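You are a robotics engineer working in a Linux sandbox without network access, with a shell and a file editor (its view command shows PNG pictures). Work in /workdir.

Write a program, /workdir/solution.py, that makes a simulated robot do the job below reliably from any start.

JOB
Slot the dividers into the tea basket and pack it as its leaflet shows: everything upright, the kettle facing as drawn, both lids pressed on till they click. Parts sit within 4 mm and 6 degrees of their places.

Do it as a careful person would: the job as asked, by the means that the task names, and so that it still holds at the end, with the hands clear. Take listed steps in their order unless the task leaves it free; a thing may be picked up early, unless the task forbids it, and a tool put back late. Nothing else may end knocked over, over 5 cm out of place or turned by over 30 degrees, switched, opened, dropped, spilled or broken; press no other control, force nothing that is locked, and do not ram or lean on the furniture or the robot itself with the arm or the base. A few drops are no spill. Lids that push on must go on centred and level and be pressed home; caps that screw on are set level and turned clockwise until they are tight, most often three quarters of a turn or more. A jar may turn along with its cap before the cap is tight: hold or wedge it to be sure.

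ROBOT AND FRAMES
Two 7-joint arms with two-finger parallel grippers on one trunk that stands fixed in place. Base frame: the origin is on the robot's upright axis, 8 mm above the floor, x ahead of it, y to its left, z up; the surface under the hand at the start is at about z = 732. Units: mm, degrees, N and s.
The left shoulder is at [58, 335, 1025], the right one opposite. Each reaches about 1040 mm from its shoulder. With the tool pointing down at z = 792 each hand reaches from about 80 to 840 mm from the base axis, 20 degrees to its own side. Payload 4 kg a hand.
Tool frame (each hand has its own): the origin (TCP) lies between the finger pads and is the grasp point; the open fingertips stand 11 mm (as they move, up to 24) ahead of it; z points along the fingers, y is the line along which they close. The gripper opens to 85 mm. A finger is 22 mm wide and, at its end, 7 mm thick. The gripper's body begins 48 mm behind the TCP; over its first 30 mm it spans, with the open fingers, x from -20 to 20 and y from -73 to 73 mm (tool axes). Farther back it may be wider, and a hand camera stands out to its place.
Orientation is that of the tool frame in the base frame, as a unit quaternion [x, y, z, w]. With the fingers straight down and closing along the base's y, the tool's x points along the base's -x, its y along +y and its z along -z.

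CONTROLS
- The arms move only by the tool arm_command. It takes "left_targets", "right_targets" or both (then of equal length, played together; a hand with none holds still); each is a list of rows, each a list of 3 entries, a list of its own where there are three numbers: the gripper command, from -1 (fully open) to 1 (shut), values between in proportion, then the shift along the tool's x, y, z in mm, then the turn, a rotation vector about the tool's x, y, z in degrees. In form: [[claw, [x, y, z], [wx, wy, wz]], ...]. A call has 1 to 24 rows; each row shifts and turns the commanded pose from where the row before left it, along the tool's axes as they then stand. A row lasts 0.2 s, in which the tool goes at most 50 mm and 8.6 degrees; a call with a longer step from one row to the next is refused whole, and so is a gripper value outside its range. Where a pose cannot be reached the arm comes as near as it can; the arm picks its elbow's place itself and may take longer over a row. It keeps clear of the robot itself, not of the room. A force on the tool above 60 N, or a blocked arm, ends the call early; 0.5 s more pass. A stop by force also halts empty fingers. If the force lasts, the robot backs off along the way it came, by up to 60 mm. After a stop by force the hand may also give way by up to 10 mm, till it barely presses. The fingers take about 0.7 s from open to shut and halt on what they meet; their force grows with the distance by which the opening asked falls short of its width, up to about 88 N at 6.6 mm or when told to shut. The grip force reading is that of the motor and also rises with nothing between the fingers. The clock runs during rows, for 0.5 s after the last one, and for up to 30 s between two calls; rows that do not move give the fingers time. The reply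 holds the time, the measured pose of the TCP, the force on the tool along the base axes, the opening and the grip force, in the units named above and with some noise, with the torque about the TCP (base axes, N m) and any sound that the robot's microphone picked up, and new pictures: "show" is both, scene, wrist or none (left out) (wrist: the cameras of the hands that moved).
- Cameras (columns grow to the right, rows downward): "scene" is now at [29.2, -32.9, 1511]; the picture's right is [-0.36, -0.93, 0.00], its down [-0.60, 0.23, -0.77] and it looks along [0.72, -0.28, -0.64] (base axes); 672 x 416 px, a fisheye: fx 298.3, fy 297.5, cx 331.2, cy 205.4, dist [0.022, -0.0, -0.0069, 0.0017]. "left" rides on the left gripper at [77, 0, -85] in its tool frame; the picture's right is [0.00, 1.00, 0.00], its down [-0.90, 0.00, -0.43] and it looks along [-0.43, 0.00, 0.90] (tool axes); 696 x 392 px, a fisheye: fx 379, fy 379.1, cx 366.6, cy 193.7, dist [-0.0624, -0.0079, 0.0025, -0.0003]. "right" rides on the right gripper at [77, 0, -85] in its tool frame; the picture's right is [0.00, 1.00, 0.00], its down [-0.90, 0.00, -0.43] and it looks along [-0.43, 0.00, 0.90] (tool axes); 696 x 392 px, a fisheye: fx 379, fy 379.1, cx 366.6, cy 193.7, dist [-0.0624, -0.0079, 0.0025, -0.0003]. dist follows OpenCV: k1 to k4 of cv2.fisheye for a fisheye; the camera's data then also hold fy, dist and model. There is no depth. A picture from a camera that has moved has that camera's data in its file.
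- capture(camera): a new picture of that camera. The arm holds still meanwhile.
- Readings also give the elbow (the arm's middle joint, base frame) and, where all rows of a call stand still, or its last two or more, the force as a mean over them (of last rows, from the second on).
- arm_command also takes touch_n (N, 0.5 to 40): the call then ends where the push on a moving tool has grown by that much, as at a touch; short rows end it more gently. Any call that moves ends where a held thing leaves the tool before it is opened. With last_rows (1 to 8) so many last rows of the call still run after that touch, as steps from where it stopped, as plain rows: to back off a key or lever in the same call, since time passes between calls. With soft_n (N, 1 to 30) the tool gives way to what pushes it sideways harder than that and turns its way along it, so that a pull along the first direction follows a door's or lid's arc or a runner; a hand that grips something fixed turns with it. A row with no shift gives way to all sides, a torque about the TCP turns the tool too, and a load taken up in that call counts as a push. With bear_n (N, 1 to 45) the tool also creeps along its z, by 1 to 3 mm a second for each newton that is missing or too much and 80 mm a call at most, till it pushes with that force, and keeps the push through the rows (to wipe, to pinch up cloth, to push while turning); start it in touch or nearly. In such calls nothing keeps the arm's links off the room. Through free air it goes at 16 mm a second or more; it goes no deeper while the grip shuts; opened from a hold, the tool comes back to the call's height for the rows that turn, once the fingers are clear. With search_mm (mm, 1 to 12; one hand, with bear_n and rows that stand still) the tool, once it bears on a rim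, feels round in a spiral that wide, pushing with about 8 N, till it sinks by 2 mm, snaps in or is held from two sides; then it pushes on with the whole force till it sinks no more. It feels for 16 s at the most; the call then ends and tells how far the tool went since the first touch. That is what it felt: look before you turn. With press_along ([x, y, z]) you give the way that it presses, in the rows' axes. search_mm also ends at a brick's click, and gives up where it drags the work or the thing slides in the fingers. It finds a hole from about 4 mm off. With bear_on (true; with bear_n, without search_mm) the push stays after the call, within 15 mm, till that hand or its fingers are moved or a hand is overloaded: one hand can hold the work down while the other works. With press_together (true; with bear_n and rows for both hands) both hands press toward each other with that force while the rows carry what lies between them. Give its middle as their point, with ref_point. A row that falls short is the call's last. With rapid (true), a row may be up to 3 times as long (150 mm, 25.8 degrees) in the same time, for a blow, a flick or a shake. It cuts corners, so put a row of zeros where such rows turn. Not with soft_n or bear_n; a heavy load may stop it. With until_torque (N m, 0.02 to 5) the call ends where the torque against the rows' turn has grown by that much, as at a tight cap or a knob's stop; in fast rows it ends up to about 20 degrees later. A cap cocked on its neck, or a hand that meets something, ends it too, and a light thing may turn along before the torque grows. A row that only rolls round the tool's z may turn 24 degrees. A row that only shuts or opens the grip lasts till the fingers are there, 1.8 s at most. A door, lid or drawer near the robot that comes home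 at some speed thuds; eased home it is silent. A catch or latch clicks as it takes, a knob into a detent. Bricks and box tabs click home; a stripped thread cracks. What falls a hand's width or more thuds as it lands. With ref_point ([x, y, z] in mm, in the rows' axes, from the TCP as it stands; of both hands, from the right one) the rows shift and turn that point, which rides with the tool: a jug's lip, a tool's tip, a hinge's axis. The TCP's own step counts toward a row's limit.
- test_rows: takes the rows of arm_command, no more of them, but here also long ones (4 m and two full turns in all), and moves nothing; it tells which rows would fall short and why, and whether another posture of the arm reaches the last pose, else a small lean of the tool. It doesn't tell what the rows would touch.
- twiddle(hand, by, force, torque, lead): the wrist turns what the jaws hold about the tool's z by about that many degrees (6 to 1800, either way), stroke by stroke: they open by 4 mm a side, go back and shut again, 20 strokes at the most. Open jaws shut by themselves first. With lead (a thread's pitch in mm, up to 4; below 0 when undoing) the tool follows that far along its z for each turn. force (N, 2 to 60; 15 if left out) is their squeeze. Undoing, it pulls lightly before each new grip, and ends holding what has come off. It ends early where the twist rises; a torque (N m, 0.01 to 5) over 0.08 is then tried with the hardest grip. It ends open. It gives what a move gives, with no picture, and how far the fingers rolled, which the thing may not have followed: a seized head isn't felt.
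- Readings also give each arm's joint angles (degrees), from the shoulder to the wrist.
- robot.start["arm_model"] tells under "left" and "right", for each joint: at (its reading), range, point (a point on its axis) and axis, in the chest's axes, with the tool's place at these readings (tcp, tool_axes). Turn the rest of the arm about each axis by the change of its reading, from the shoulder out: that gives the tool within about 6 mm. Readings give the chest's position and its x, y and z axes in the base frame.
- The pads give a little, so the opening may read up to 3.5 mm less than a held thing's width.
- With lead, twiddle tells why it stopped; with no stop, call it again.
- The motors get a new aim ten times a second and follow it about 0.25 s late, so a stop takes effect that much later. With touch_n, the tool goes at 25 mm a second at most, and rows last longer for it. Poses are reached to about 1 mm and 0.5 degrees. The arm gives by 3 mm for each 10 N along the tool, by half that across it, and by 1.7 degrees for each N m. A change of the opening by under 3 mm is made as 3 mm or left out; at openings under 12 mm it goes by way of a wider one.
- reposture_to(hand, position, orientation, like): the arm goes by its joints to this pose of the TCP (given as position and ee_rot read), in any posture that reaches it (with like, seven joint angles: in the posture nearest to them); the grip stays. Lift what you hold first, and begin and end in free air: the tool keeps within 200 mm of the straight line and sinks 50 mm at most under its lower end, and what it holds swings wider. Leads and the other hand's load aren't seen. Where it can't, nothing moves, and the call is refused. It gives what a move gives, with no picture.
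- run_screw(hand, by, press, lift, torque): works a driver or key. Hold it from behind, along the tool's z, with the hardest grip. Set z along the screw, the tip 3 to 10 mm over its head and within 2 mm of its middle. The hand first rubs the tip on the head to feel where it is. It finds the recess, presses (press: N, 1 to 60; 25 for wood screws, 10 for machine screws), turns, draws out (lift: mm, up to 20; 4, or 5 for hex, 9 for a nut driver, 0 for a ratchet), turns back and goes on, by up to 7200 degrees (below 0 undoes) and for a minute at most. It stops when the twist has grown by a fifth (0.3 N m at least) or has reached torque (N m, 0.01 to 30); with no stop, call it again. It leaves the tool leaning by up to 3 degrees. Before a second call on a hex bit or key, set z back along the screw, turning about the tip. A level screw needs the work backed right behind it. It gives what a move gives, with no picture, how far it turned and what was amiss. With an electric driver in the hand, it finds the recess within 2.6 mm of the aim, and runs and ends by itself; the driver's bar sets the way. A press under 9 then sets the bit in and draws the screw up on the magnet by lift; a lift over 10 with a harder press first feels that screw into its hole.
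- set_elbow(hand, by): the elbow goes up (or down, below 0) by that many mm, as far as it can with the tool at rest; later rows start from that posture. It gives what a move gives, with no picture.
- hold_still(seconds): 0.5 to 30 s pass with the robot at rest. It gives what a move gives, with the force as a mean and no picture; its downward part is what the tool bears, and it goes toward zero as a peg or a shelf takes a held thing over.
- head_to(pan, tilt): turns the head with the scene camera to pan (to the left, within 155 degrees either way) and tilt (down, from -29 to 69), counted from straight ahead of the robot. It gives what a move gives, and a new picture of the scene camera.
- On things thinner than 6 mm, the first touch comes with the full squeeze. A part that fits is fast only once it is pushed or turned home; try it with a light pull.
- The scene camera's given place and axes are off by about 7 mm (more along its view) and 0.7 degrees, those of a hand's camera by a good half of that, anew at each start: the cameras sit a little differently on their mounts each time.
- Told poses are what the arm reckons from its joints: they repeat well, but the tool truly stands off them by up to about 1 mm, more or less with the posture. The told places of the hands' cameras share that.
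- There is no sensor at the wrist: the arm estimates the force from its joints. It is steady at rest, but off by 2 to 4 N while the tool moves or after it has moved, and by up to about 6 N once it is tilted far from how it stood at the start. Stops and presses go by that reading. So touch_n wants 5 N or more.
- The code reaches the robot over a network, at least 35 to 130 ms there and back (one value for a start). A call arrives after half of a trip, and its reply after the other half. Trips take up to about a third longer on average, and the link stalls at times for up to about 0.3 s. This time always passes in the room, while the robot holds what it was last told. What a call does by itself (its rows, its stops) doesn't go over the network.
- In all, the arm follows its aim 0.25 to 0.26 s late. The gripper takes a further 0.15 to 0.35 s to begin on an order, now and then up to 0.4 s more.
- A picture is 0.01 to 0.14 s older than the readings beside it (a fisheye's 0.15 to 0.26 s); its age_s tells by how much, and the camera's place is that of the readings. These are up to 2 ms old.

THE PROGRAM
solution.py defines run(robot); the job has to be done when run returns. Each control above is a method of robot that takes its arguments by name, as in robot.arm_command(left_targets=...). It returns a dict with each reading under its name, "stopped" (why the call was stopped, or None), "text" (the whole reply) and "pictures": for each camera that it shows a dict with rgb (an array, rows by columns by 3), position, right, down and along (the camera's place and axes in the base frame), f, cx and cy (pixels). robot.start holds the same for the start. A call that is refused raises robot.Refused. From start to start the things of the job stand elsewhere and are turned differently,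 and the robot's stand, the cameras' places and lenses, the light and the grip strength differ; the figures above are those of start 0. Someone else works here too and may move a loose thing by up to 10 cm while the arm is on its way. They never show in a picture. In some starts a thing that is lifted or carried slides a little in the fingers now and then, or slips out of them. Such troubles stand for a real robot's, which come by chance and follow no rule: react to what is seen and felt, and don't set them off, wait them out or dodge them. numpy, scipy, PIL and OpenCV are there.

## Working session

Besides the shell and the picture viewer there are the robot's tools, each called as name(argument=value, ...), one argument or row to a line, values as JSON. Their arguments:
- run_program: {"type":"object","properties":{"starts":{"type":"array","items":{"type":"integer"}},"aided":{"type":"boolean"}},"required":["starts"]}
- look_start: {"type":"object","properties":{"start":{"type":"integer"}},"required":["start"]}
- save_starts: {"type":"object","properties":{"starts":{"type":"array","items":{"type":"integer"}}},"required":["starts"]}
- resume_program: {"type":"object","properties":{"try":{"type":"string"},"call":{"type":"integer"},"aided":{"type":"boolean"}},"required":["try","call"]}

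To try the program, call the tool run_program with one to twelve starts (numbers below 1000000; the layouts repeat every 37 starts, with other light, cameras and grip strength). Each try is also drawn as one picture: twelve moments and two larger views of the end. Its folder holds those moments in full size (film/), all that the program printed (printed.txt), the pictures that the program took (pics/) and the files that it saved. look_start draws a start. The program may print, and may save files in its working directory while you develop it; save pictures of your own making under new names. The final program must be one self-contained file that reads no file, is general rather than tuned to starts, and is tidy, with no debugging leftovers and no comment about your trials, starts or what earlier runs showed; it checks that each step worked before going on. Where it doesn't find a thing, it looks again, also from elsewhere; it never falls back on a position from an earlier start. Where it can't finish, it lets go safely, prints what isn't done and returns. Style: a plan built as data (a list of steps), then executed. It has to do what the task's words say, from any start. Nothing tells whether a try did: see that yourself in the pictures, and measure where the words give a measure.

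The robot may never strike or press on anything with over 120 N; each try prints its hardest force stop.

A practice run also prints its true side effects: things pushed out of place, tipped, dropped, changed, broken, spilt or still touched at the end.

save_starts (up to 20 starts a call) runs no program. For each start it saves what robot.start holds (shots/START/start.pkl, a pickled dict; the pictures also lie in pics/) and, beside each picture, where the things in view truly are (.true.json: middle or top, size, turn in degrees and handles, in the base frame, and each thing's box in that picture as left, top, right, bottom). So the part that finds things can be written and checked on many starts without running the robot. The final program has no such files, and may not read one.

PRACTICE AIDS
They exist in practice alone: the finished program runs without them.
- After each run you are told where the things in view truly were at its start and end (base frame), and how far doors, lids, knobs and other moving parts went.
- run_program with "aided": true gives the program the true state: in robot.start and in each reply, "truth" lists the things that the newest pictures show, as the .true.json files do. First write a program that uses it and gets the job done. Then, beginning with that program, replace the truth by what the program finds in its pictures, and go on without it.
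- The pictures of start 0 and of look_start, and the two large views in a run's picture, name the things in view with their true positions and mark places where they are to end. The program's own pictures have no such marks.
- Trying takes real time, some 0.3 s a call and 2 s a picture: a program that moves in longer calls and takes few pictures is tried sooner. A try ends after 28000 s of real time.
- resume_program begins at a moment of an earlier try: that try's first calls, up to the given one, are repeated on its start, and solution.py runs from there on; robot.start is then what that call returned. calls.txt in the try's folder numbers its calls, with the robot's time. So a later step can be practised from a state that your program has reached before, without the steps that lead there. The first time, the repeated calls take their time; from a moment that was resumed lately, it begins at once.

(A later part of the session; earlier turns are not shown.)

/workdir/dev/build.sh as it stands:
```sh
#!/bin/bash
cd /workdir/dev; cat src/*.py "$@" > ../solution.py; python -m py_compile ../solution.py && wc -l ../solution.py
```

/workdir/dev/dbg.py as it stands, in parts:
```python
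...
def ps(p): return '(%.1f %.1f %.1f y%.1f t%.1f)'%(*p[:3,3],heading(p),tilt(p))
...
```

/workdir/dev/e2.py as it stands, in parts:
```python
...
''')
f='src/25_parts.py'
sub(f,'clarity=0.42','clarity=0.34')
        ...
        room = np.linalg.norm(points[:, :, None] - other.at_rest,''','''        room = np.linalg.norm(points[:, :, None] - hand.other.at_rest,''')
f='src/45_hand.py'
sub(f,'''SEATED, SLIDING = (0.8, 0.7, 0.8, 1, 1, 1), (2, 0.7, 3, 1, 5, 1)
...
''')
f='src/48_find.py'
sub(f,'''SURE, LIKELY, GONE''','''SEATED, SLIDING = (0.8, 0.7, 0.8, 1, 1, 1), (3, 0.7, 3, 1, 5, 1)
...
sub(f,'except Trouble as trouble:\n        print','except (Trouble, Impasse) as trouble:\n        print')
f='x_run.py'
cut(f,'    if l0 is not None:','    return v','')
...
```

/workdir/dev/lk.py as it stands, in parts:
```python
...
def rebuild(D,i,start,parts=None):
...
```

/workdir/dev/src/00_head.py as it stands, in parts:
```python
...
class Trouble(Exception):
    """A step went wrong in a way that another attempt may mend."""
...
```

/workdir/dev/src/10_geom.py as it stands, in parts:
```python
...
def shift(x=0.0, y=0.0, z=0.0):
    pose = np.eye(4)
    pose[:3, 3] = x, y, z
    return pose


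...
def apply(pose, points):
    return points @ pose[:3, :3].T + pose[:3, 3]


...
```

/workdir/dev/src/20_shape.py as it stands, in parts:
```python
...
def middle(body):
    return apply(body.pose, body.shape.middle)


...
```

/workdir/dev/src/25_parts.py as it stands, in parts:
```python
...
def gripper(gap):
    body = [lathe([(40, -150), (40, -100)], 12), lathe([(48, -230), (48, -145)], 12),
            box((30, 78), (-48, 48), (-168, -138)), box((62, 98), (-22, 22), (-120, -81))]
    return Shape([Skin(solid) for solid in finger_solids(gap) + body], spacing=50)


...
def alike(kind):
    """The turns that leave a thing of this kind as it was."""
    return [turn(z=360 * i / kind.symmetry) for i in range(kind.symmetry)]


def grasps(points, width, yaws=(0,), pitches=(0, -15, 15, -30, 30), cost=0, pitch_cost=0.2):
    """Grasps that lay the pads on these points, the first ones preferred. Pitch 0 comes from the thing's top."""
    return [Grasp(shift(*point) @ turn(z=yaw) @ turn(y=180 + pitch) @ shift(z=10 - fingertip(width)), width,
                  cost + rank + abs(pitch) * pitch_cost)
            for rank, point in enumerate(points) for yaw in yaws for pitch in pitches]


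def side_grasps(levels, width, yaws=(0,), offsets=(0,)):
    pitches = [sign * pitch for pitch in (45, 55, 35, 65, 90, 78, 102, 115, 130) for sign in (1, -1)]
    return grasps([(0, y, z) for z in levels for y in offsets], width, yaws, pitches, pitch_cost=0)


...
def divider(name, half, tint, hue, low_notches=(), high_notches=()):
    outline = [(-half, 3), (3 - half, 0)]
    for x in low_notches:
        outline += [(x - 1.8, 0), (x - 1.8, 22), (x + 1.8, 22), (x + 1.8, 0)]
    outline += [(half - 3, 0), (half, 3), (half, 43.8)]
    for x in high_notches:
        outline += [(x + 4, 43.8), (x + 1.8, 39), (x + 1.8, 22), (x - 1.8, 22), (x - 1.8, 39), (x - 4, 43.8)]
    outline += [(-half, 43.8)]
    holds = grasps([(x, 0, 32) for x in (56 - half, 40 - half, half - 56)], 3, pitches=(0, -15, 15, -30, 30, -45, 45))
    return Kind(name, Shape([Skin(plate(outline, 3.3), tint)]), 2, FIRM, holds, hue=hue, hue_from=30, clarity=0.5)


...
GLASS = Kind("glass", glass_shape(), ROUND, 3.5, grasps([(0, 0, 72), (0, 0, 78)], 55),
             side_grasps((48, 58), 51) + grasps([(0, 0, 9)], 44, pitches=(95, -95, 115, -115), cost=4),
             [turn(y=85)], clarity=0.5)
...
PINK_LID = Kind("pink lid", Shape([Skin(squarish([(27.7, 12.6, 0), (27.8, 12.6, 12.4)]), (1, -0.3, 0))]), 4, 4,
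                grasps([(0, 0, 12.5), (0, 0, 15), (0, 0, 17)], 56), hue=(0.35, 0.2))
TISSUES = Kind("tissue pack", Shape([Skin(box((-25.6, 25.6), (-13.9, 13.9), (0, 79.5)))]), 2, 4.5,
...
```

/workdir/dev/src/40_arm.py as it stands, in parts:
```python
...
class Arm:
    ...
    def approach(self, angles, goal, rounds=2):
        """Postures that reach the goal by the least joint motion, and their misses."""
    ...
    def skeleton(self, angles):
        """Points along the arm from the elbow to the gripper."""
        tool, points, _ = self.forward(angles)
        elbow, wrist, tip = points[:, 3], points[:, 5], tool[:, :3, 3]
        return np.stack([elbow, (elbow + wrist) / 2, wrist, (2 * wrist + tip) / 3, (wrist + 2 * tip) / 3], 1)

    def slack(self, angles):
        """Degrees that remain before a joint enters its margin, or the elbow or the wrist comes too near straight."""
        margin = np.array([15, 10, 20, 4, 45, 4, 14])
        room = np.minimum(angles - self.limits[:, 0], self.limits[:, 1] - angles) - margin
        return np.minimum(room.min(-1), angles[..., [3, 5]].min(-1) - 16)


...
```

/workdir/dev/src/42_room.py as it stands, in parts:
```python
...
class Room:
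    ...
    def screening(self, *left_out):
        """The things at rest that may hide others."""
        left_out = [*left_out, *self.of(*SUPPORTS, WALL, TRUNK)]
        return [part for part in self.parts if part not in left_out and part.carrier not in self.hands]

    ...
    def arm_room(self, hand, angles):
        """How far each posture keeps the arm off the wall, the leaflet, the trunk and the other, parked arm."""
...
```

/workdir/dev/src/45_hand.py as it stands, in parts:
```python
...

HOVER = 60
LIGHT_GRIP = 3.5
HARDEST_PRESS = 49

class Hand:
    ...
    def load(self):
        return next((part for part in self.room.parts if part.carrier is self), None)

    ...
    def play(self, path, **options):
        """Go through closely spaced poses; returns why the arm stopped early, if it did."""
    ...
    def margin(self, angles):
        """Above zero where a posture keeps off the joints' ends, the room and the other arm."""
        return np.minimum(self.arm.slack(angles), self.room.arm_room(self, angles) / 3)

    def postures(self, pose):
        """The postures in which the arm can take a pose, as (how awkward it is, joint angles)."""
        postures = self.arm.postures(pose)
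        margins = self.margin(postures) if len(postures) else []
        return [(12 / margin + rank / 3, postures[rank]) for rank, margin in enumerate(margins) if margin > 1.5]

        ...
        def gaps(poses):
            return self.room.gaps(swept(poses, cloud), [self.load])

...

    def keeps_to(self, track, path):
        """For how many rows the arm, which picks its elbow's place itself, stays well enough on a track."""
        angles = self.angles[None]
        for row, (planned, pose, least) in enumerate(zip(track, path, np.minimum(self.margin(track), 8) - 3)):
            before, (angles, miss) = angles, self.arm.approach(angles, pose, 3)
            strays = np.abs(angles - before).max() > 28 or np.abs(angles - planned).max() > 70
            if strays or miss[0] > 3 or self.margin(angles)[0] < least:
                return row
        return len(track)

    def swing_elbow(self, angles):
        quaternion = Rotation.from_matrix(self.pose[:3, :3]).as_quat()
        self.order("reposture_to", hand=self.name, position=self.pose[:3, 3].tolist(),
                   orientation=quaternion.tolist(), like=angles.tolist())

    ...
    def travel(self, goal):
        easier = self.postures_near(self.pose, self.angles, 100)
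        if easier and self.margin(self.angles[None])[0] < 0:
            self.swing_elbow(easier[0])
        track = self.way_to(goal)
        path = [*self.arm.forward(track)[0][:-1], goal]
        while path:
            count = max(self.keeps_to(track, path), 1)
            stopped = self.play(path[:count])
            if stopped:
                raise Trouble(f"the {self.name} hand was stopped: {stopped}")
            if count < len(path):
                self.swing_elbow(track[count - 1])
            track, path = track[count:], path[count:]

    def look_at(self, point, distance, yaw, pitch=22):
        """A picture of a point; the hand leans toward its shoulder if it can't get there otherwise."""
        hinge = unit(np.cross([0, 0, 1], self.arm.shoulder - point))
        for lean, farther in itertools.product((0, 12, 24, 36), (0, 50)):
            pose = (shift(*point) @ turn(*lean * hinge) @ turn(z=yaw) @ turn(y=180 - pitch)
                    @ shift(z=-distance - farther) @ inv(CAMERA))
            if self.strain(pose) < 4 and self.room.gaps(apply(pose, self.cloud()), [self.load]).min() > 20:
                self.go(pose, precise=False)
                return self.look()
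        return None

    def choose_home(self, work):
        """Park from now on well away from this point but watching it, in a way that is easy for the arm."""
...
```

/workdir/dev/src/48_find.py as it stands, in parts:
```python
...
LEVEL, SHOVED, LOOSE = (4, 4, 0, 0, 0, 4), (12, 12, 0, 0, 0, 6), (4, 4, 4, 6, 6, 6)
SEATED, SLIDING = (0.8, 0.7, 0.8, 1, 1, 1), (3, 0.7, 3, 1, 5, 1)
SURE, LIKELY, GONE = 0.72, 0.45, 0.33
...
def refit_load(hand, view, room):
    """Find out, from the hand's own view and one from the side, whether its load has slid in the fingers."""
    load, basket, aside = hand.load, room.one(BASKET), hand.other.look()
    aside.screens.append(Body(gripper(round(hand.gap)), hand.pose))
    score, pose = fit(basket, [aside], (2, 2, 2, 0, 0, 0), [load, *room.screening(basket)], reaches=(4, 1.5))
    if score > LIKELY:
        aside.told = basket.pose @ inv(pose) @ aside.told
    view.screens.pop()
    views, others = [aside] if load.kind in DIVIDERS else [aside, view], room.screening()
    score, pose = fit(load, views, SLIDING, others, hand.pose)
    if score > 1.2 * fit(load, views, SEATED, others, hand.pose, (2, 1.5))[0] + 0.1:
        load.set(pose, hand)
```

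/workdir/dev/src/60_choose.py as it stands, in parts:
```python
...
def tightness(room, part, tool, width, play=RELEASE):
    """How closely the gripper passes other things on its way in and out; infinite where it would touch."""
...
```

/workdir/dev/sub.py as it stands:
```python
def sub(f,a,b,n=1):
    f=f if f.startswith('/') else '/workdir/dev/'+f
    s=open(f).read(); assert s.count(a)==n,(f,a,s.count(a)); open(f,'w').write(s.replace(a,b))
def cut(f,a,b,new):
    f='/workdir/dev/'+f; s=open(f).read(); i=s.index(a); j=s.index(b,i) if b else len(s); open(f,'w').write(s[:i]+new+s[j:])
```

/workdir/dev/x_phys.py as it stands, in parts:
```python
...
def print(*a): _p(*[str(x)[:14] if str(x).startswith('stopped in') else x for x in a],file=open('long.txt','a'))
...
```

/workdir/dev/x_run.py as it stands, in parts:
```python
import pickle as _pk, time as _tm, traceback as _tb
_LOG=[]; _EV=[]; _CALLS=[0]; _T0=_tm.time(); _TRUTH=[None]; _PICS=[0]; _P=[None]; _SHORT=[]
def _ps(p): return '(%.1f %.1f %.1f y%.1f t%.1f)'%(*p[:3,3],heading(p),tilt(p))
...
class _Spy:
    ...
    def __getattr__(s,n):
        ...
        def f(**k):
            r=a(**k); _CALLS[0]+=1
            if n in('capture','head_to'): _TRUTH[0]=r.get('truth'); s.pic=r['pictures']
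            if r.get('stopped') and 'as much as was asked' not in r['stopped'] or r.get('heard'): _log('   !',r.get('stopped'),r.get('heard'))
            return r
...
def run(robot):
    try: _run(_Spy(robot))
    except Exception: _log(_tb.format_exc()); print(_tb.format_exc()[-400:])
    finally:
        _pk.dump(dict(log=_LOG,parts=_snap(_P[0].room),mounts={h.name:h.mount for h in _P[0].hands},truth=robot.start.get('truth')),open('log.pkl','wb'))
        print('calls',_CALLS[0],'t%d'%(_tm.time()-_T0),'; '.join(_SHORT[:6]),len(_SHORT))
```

```bash
cd /workdir/dev; python - <<'E'
from sub import *
cut('src/48_find.py','''    views, others = [aside] if load.kind in DIVIDERS''',None,'''    views, refine = ([aside], fit_lengthwise) if load.kind in DIVIDERS else ([aside, view], fit)
    score, pose = refine(load, views, SLIDING, room.screening(), hand.pose)
    if score > 1.2 * fit(load, views, SEATED, room.screening(), hand.pose, (1.5,))[0] + 0.03:
        load.set(pose, hand)


''')
sub('src/48_find.py','SEATED, SLIDING = (0.8, 0.7, 0.8, 1, 1, 1),','SEATED, SLIDING = (1, 0.7, 1, 0, 0, 0),')
cut('src/45_hand.py','''    def keeps_to(''','''    def swing_elbow''','''    def keeps_to(self, track, path):
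        """For how many rows the arm, which picks its elbow's place itself, can be trusted to stay on a track."""
        angles = self.angles[None]
        for row, (planned, pose, least) in enumerate(zip(track, path, np.minimum(self.margin(track), 8) - 3)):
            before, (angles, miss) = angles, self.arm.approach(angles, pose, 3)
            strays = np.abs(angles - before).max() > 28 or np.abs(angles - planned).max() > 70 or miss[0] > 3
            if strays or self.margin(angles)[0] < least or self.room.arm_room(self, angles)[0] < DRIFT * (row - 2):
                return row
        return len(track)

''')
cut('src/45_hand.py','''        while path:
            count = max(self.keeps_to''','''    def look_at''','''        while path:
            count = max(self.keeps_to(track, path), 1)
            stopped = self.play(path[:count])
            if stopped:
                raise Trouble(f"the {self.name} hand was stopped: {stopped}")
            planned, track, path = track[count - 1], track[count:], path[count:]
            if path and not self.keeps_to(track, path[:1]):
                self.swing_elbow(planned)

''')
sub('src/45_hand.py','HOVER = 60\n','HOVER = 60\nDRIFT = 10                      # how far the elbow may stray from its reckoned way in one row\n')
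sub('x_run.py',"""            if n in('capture','head_to'): _TRUTH""","""            if n in('arm_command','reposture_to'): _MOT.append((_CALLS[0],n,k,{x:r[x] for x in r if x.split('_')[0] in('left','right')},r.get('stopped'),r.get('time_s')))
            if n in('capture','head_to'): _TRUTH""")
sub('x_run.py',"_LOG=[]; ","_MOT=[]; _LOG=[]; ")
sub('x_run.py',"_pk.dump(dict(log=_LOG,","_pk.dump((robot.start['arm_model'],_MOT),open('mot.pkl','wb'))\n        _pk.dump(dict(log=_LOG,")
E
tail -5 src/48_find.py; grep -n "pink\|TROUBLE" ../runs/021_start57/long.txt | cut -c1-150 | head -12
cat > t.py <<'E'
from lk import *
D=load('021_start57'); i=len(D['log'])-1; room,h=rebuild(D,i,57,D['parts'])
for x in room.hands: x.choose_home(middle(room.one(BASKET))+[0,0,50])
for x in room.hands: x.at_rest=x.arm.skeleton(min(x.postures(x.lookout),key=lambda p:p[0])[1][None])[0]
part=room.one(PINK_LID); print(ps(part.pose),part.pose[:3,2],ps(room.one(WALL).pose),ps(room.one(BOARD).pose)); h=room.hands[1]
for hold in part.kind.top_grasps:
  for s in alike(part.kind):
    t=part.pose@s@hold.pose; ti=tightness(room,part,t,hold.width)
    out=[]
    for p in (shift(z=60)@t,t,t@shift(z=-60)):
        P=h.arm.postures(p); m=h.margin(P) if len(P) else []; 
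        out.append((h.arm.slack(P[[np.argmax(m)]])[0].round(),room.arm_room(h,P[[np.argmax(m)]])[0].round()) if len(P) else None)
    if hold.cost%1==0 and (hold.cost in(0,3,6) or ti<np.inf):
        g=room.gaps(apply(t,gripper(64).cloud),[part])
        print(hold.cost,ps(t),'%.1f'%ti,[(p.kind.name,round(x,1)) for p,x in zip(room.parts,g) if x<5],np.array([o or (-99,-99) for o in out]).ravel())
E
python t.py | head -40
```

```text
    score, pose = refine(load, views, SLIDING, room.screening(), hand.pose)
    if score > 1.2 * fit(load, views, SEATED, room.screening(), hand.pose, (1.5,))[0] + 0.03:
        load.set(pose, hand)


11:c69    seek pink lid 228 0.92 0.83 0.00 0.00
20:c82    seek pink lid 1 1.13
21:c82   add pink lid (286.5 -375.4 754.8 y-34.2 t13.2)
22:c82   examine pink lid 0.92 (286.4 -375.8 755.8 y-34.3 t12.6) True 16
107:c341 STEP pink lid t781
108:c341 TROUBLE advance there is no way to move the pink lid
112:c361    refit pink lid [59, 60, 61] True m0.72 d0.3/0.1 
114:c361 STEP pink lid t805
115:c361 TROUBLE advance there is no way to move the pink lid
119:c378    refit pink lid [62, 63, 64] True m0.72 d0.1/0.1 
121:c378 STEP pink lid t827
122:c378 TROUBLE advance there is no way to move the pink lid
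(286.3 -375.7 754.8 y-34.3 t13.2) [-0.22 -0.07  0.97] (397.5 -577.4 758.0 y-93.3 t0.0) (463.2 25.8 758.0 y-93.0 t0.0)
0.0 (281.5 -377.4 776.7 y145.7 t166.8) 6.1 [('table', np.float64(2.5))] [-10. -27. -15.  62. -12. -27.]
0.0 (281.5 -377.4 776.7 y-122.8 t166.8) 4.6 [('board', np.float64(4.6)), ('table', np.float64(3.6))] [-10.  62. -15.  62. -11. -27.]
0.0 (281.5 -377.4 776.7 y-34.3 t166.8) 6.1 [('table', np.float64(2.5))] [-10. -27. -15.  62. -11. -27.]
0.0 (281.5 -377.4 776.7 y57.2 t166.8) 3.9 [('board', np.float64(4.6)), ('table', np.float64(3.6))] [-10. -27. -15.  62. -12. -27.]
3.0 (279.4 -375.9 776.0 y142.8 t154.8) inf [('board', np.float64(3.1)), ('table', np.float64(0.3))] [-26. -40. -99. -99. -35.  11.]
3.0 (280.2 -379.5 775.9 y-120.5 t153.3) inf [('board', np.float64(4.1)), ('table', np.float64(1.6))] [-12.  -9. -17. -19. -11.  10.]
3.0 (283.7 -378.8 776.7 y-31.6 t167.5) 5.4 [('table', np.float64(2.7))] [ 3. 57. -1. 49.  4. 13.]
3.0 (282.9 -375.2 776.8 y55.1 t170.9) 4.4 [('board', np.float64(4.5)), ('table', np.float64(4.7))] [-4.  2. -9. 73. -5.  8.]
3.0 (283.7 -378.8 776.7 y148.4 t167.5) 5.4 [('table', np.float64(2.7))] [ 3. 57. -1. 48.  2. 44.]
3.0 (282.9 -375.2 776.8 y-124.9 t170.9) 4.1 [('board', np.float64(4.5)), ('table', np.float64(4.7))] [-4. 73. -9. 73. -5. 69.]
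3.0 (279.4 -375.9 776.0 y-37.2 t154.8) inf [('board', np.float64(3.1)), ('table', np.float64(0.3))] [-26. -40. -99. -99. -35.  11.]
3.0 (280.2 -379.5 775.9 y59.5 t153.3) inf [('board', np.float64(4.1)), ('table', np.float64(1.6))] [-12.  -9. -17. -19. -11.  10.]
6.0 (277.7 -374.5 774.7 y139.1 t140.7) inf [('board', np.float64(1.8)), ('table', np.float64(-1.1))] [-99 -99 -99 -99 -99 -99]
6.0 (279.1 -381.4 774.5 y-117.6 t138.8) inf [('board', np.float64(1.4)), ('table', np.float64(0.3))] [-10. -35. -11. -35.  -7. -65.]
6.0 (285.9 -380.0 776.0 y-28.7 t155.9) inf [('board', np.float64(3.3)), ('table', np.float64(0.4))] [13. 20.  9. 21.  6.  1.]
6.0 (284.4 -373.1 776.3 y52.9 t159.0) inf [('board', np.float64(2.2)), ('table', np.float64(2.3)), ('tissue pack', np.float64(-4.8))] [ 4. 17.  1. 15.  5. 71.]
6.0 (285.9 -380.0 776.0 y151.3 t155.9) inf [('board', np.float64(3.3)), ('table', np.float64(0.4))] [13. 20.  9. 20.  6.  1.]
6.0 (284.4 -373.1 776.3 y-127.1 t159.0) inf [('board', np.float64(2.2)), ('table', np.float64(2.3))] [ 4. 17.  1. 14.  5. 13.]
6.0 (277.7 -374.5 774.7 y-40.9 t140.7) inf [('board', np.float64(1.8)), ('table', np.float64(-1.1))] [-99 -99 -99 -99 -99 -99]
6.0 (279.1 -381.4 774.5 y62.4 t138.8) inf [('board', np.float64(1.4)), ('table', np.float64(0.3))] [-10. -35. -11. -35.  -7. -65.]
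1.0 (281.0 -377.5 779.1 y145.7 t166.8) 2.3 [('table', np.float64(4.9))] [-10. -25. -15.  62. -11. -24.]
1.0 (281.0 -377.5 779.1 y-122.8 t166.8) 2.1 [] [-10. -25. -15.  62. -11. -25.]
1.0 (281.0 -377.5 779.1 y-34.3 t166.8) 2.3 [('table', np.float64(4.9))] [-10. -25. -15.  62. -11. -25.]
1.0 (281.0 -377.5 779.1 y57.2 t166.8) 2.1 [] [-10. -25. -15.  62. -11. -24.]
4.0 (278.9 -376.1 778.4 y142.8 t154.8) 4.8 [('table', np.float64(2.7))] [-25. -42. -99. -99. -33.  -1.]
4.0 (279.6 -379.7 778.3 y-120.5 t153.3) 5.0 [('board', np.float64(4.4)), ('table', np.float64(4.0))] [-11.  -6. -16. -16. -11.  10.]
4.0 (283.1 -379.0 779.1 y-31.6 t167.5) 2.1 [] [ 3. 20. -1. 50.  4. 14.]
4.0 (282.4 -375.4 779.2 y55.1 t170.9) 2.1 [] [-4.  2. -9. 73. -5.  7.]
4.0 (283.1 -379.0 779.1 y148.4 t167.5) 2.1 [] [ 3. 57. -1. 49.  2. 44.]
4.0 (282.4 -375.4 779.2 y-124.9 t170.9) 1.9 [] [-4. 73. -9. 73. -5. 68.]
4.0 (278.9 -376.1 778.4 y-37.2 t154.8) 4.8 [('table', np.float64(2.7))] [-25. -42. -99. -99. -33.  -2.]
4.0 (279.6 -379.7 778.3 y59.5 t153.3) 5.0 [('board', np.float64(4.4)), ('table', np.float64(4.0))] [-11.  -5. -17. -16. -11.  10.]
7.0 (285.3 -380.2 778.5 y-28.7 t155.9) 4.5 [('table', np.float64(2.9))] [13. 20.  9. 20.  6.  1.]
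7.0 (285.3 -380.2 778.5 y151.3 t155.9) 4.5 [('table', np.float64(2.9))] [13. 20.  9. 20.  6.  0.]
7.0 (283.9 -373.3 778.7 y-127.1 t159.0) 3.8 [('board', np.float64(4.6)), ('table', np.float64(4.8))] [ 4. 16.  1. 13.  5. 12.]
2.0 (280.5 -377.7 781.0 y145.7 t166.8) 1.4 [] [ -9. -24. -15.  62. -11. -23.]
2.0 (280.5 -377.7 781.0 y-122.8 t166.8) 1.5 [] [ -9. -24. -15.  63. -11. -23.]
2.0 (280.5 -377.7 781.0 y-34.3 t166.8) 1.4 [] [ -9. -24. -15.  62. -11. -23.]
2.0 (280.5 -377.7 781.0 y57.2 t166.8) 1.5 [] [ -9. -23. -15.  62. -11. -22.]
```

```bash
cd /workdir/dev; cat > t.py <<'E'
from lk import *
D=load('021_start57'); i=len(D['log'])-1; room,h=rebuild(D,i,57,D['parts'])
for x in room.hands: x.choose_home(middle(room.one(BASKET))+[0,0,50])
for x in room.hands: x.at_rest=x.arm.skeleton(min(x.postures(x.lookout),key=lambda p:p[0])[1][None])[0]
part=room.one(PINK_LID); h=room.hands[1]; print(h.arm.limits.T,h.arm.upper,h.arm.fore,h.arm.hand)
for pitch in (0,15,22,30):
    hold=grasps([(0,0,15)],56,pitches=(pitch,))[0]
    t=part.pose@hold.pose; print(pitch,t[:3,2])
    for p in (t,t@shift(z=-60)):
        P=h.arm.postures(p)
        for q in P[np.argsort(-h.margin(P))[:3]]: print('   ',q.round(),h.arm.slack(q).round(),room.arm_room(h,q[None]).round(),h.arm.skeleton(q[None])[0,0].round())
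E
python t.py
```

```text
[[-175. -126. -175.    2. -175. -117. -175.]
 [ 175.  126.  175.  145.  175.  117.  175.]] 420.8155035482598 314.2807161168946 309.5019578061431
0 [ 0.22  0.07 -0.97]
    [-161.  -73.  -77.  156.  -76.   91.  -76.] -15.0 [62.] [ 438. -190. 1145.]
    [  -9.   30.   23.  158. -125.   26.  -60.] -17.0 [62.] [ 269. -368. 1388.]
    [   5.   34.   45.  159. -110.   36.  -70.] -18.0 [62.] [ 299. -316. 1371.]
    [-82.  24. -69. 152.  63.  16. 102.] -11.0 [-24.] [  75. -493. 1413.]
    [-153.  -51.  -72.  152.  -64.   74.  -87.] -11.0 [67.] [ 351. -169. 1282.]
    [-157.  -62.  -63.  152.  -61.   88.  -81.] -11.0 [67.] [ 401. -175. 1217.]
15 [-0.    0.22 -0.98]
    [ -27.   29.    1.  142.  -38.   18. -147.] -1.0 [49.] [ 240. -429. 1392.]
    [  -9.   30.   24.  143.  -56.   27. -126.] -2.0 [57.] [ 271. -371. 1386.]
    [   5.   35.   45.  143.  -64.   38. -115.] -2.0 [57.] [ 306. -315. 1366.]
    [  -3.   19.   34.  139.  -35.   38. -146.] 2.0 [44.] [ 202. -344. 1421.]
    [  15.   26.   59.  139.  -45.   46. -132.] 2.0 [44.] [ 242. -291. 1402.]
    [  24.   35.   77.  139.  -51.   58. -120.] 2.0 [44.] [ 291. -239. 1364.]
22 [-0.11  0.28 -0.95]
    [ -11.   33.   22.  136.  -42.   35. -140.] 5.0 [39.] [ 287. -381. 1376.]
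    [   3.   38.   43.  137.  -53.   44. -127.] 4.0 [39.] [ 321. -324. 1355.]
    [  14.   46.   61.  137.  -59.   57. -116.] 4.0 [39.] [ 359. -266. 1314.]
    [  24.   62.   96.  132.  -55.   89. -106.] 9.0 [23.] [ 408. -192. 1216.]
    [  23.   50.   84.  132.  -52.   76. -115.] 9.0 [23.] [ 366. -214. 1289.]
    [  18.   39.   70.  132.  -47.   64. -126.] 9.0 [23.] [ 318. -255. 1349.]
30 [-0.22  0.34 -0.91]
    [  21.   83.   95.  130.  -62.  104. -100.] 9.0 [20.] [ 454. -189. 1072.]
    [  21.   71.   84.  130.  -61.   90. -107.] 11.0 [20.] [ 438. -199. 1157.]
    [  17.   59.   72.  130.  -57.   76. -115.] 11.0 [20.] [ 412. -230. 1233.]
    [  20.   77.  101.  124.  -54.  107. -102.] 6.0 [0.] [ 452. -204. 1113.]
    [  20.   65.   90.  124.  -52.   94. -111.] 17.0 [0.] [ 426. -208. 1194.]
    [  18.   54.   78.  124.  -49.   82. -120.] 17.0 [0.] [ 390. -233. 1267.]
```

```bash
cd /workdir/dev; python - <<'E'
from sub import *
sub('src/25_parts.py','''def grasps(points, width, yaws=(0,), pitches=(0, -15, 15, -30, 30), cost=0, pitch_cost=0.2):
    """Grasps that lay the pads on these points, the first ones preferred. Pitch 0 comes from the thing's top."""
''','''def grasps(points, width, yaws=(0,), pitches=(0, 15, 22, 30), cost=0, pitch_cost=0.2):
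    """Grasps that lay the pads on these points, the first ones preferred, pitched either way from the thing's top."""
    pitches = dict.fromkeys(sign * pitch for pitch in pitches for sign in (1, -1))
''')
sub('src/25_parts.py','''    pitches = [sign * pitch for pitch in (45, 55, 35, 65, 90, 78, 102, 115, 130) for sign in (1, -1)]
    return grasps([(0, y, z) for z in levels for y in offsets], width, yaws, pitches, pitch_cost=0)''','''    points = [(0, y, z) for z in levels for y in offsets]
    return grasps(points, width, yaws, (45, 55, 35, 65, 90, 78, 102, 115, 130), pitch_cost=0)''')
sub('src/25_parts.py','pitches=(0, -15, 15, -30, 30, -45, 45)','pitches=(0, 15, 30, 45)')
sub('src/25_parts.py','pitches=(95, -95, 115, -115)','pitches=(95, 115)')
sub('src/25_parts.py','(0, 0, 17)], 56), hue','(0, 0, 17)], 56, pitches=(0, 15, 22, 30, 38, 45)), hue')
E
./build.sh x_run.py; OMP_NUM_THREADS=1 python sim.py 20 32
```

```text
1982 ../solution.py
20 t14 rows1381 rep10 pink lid:r15 
32 t46 rows1607 rep14 cup:r3L cup:r6U pink lid:r11 
```

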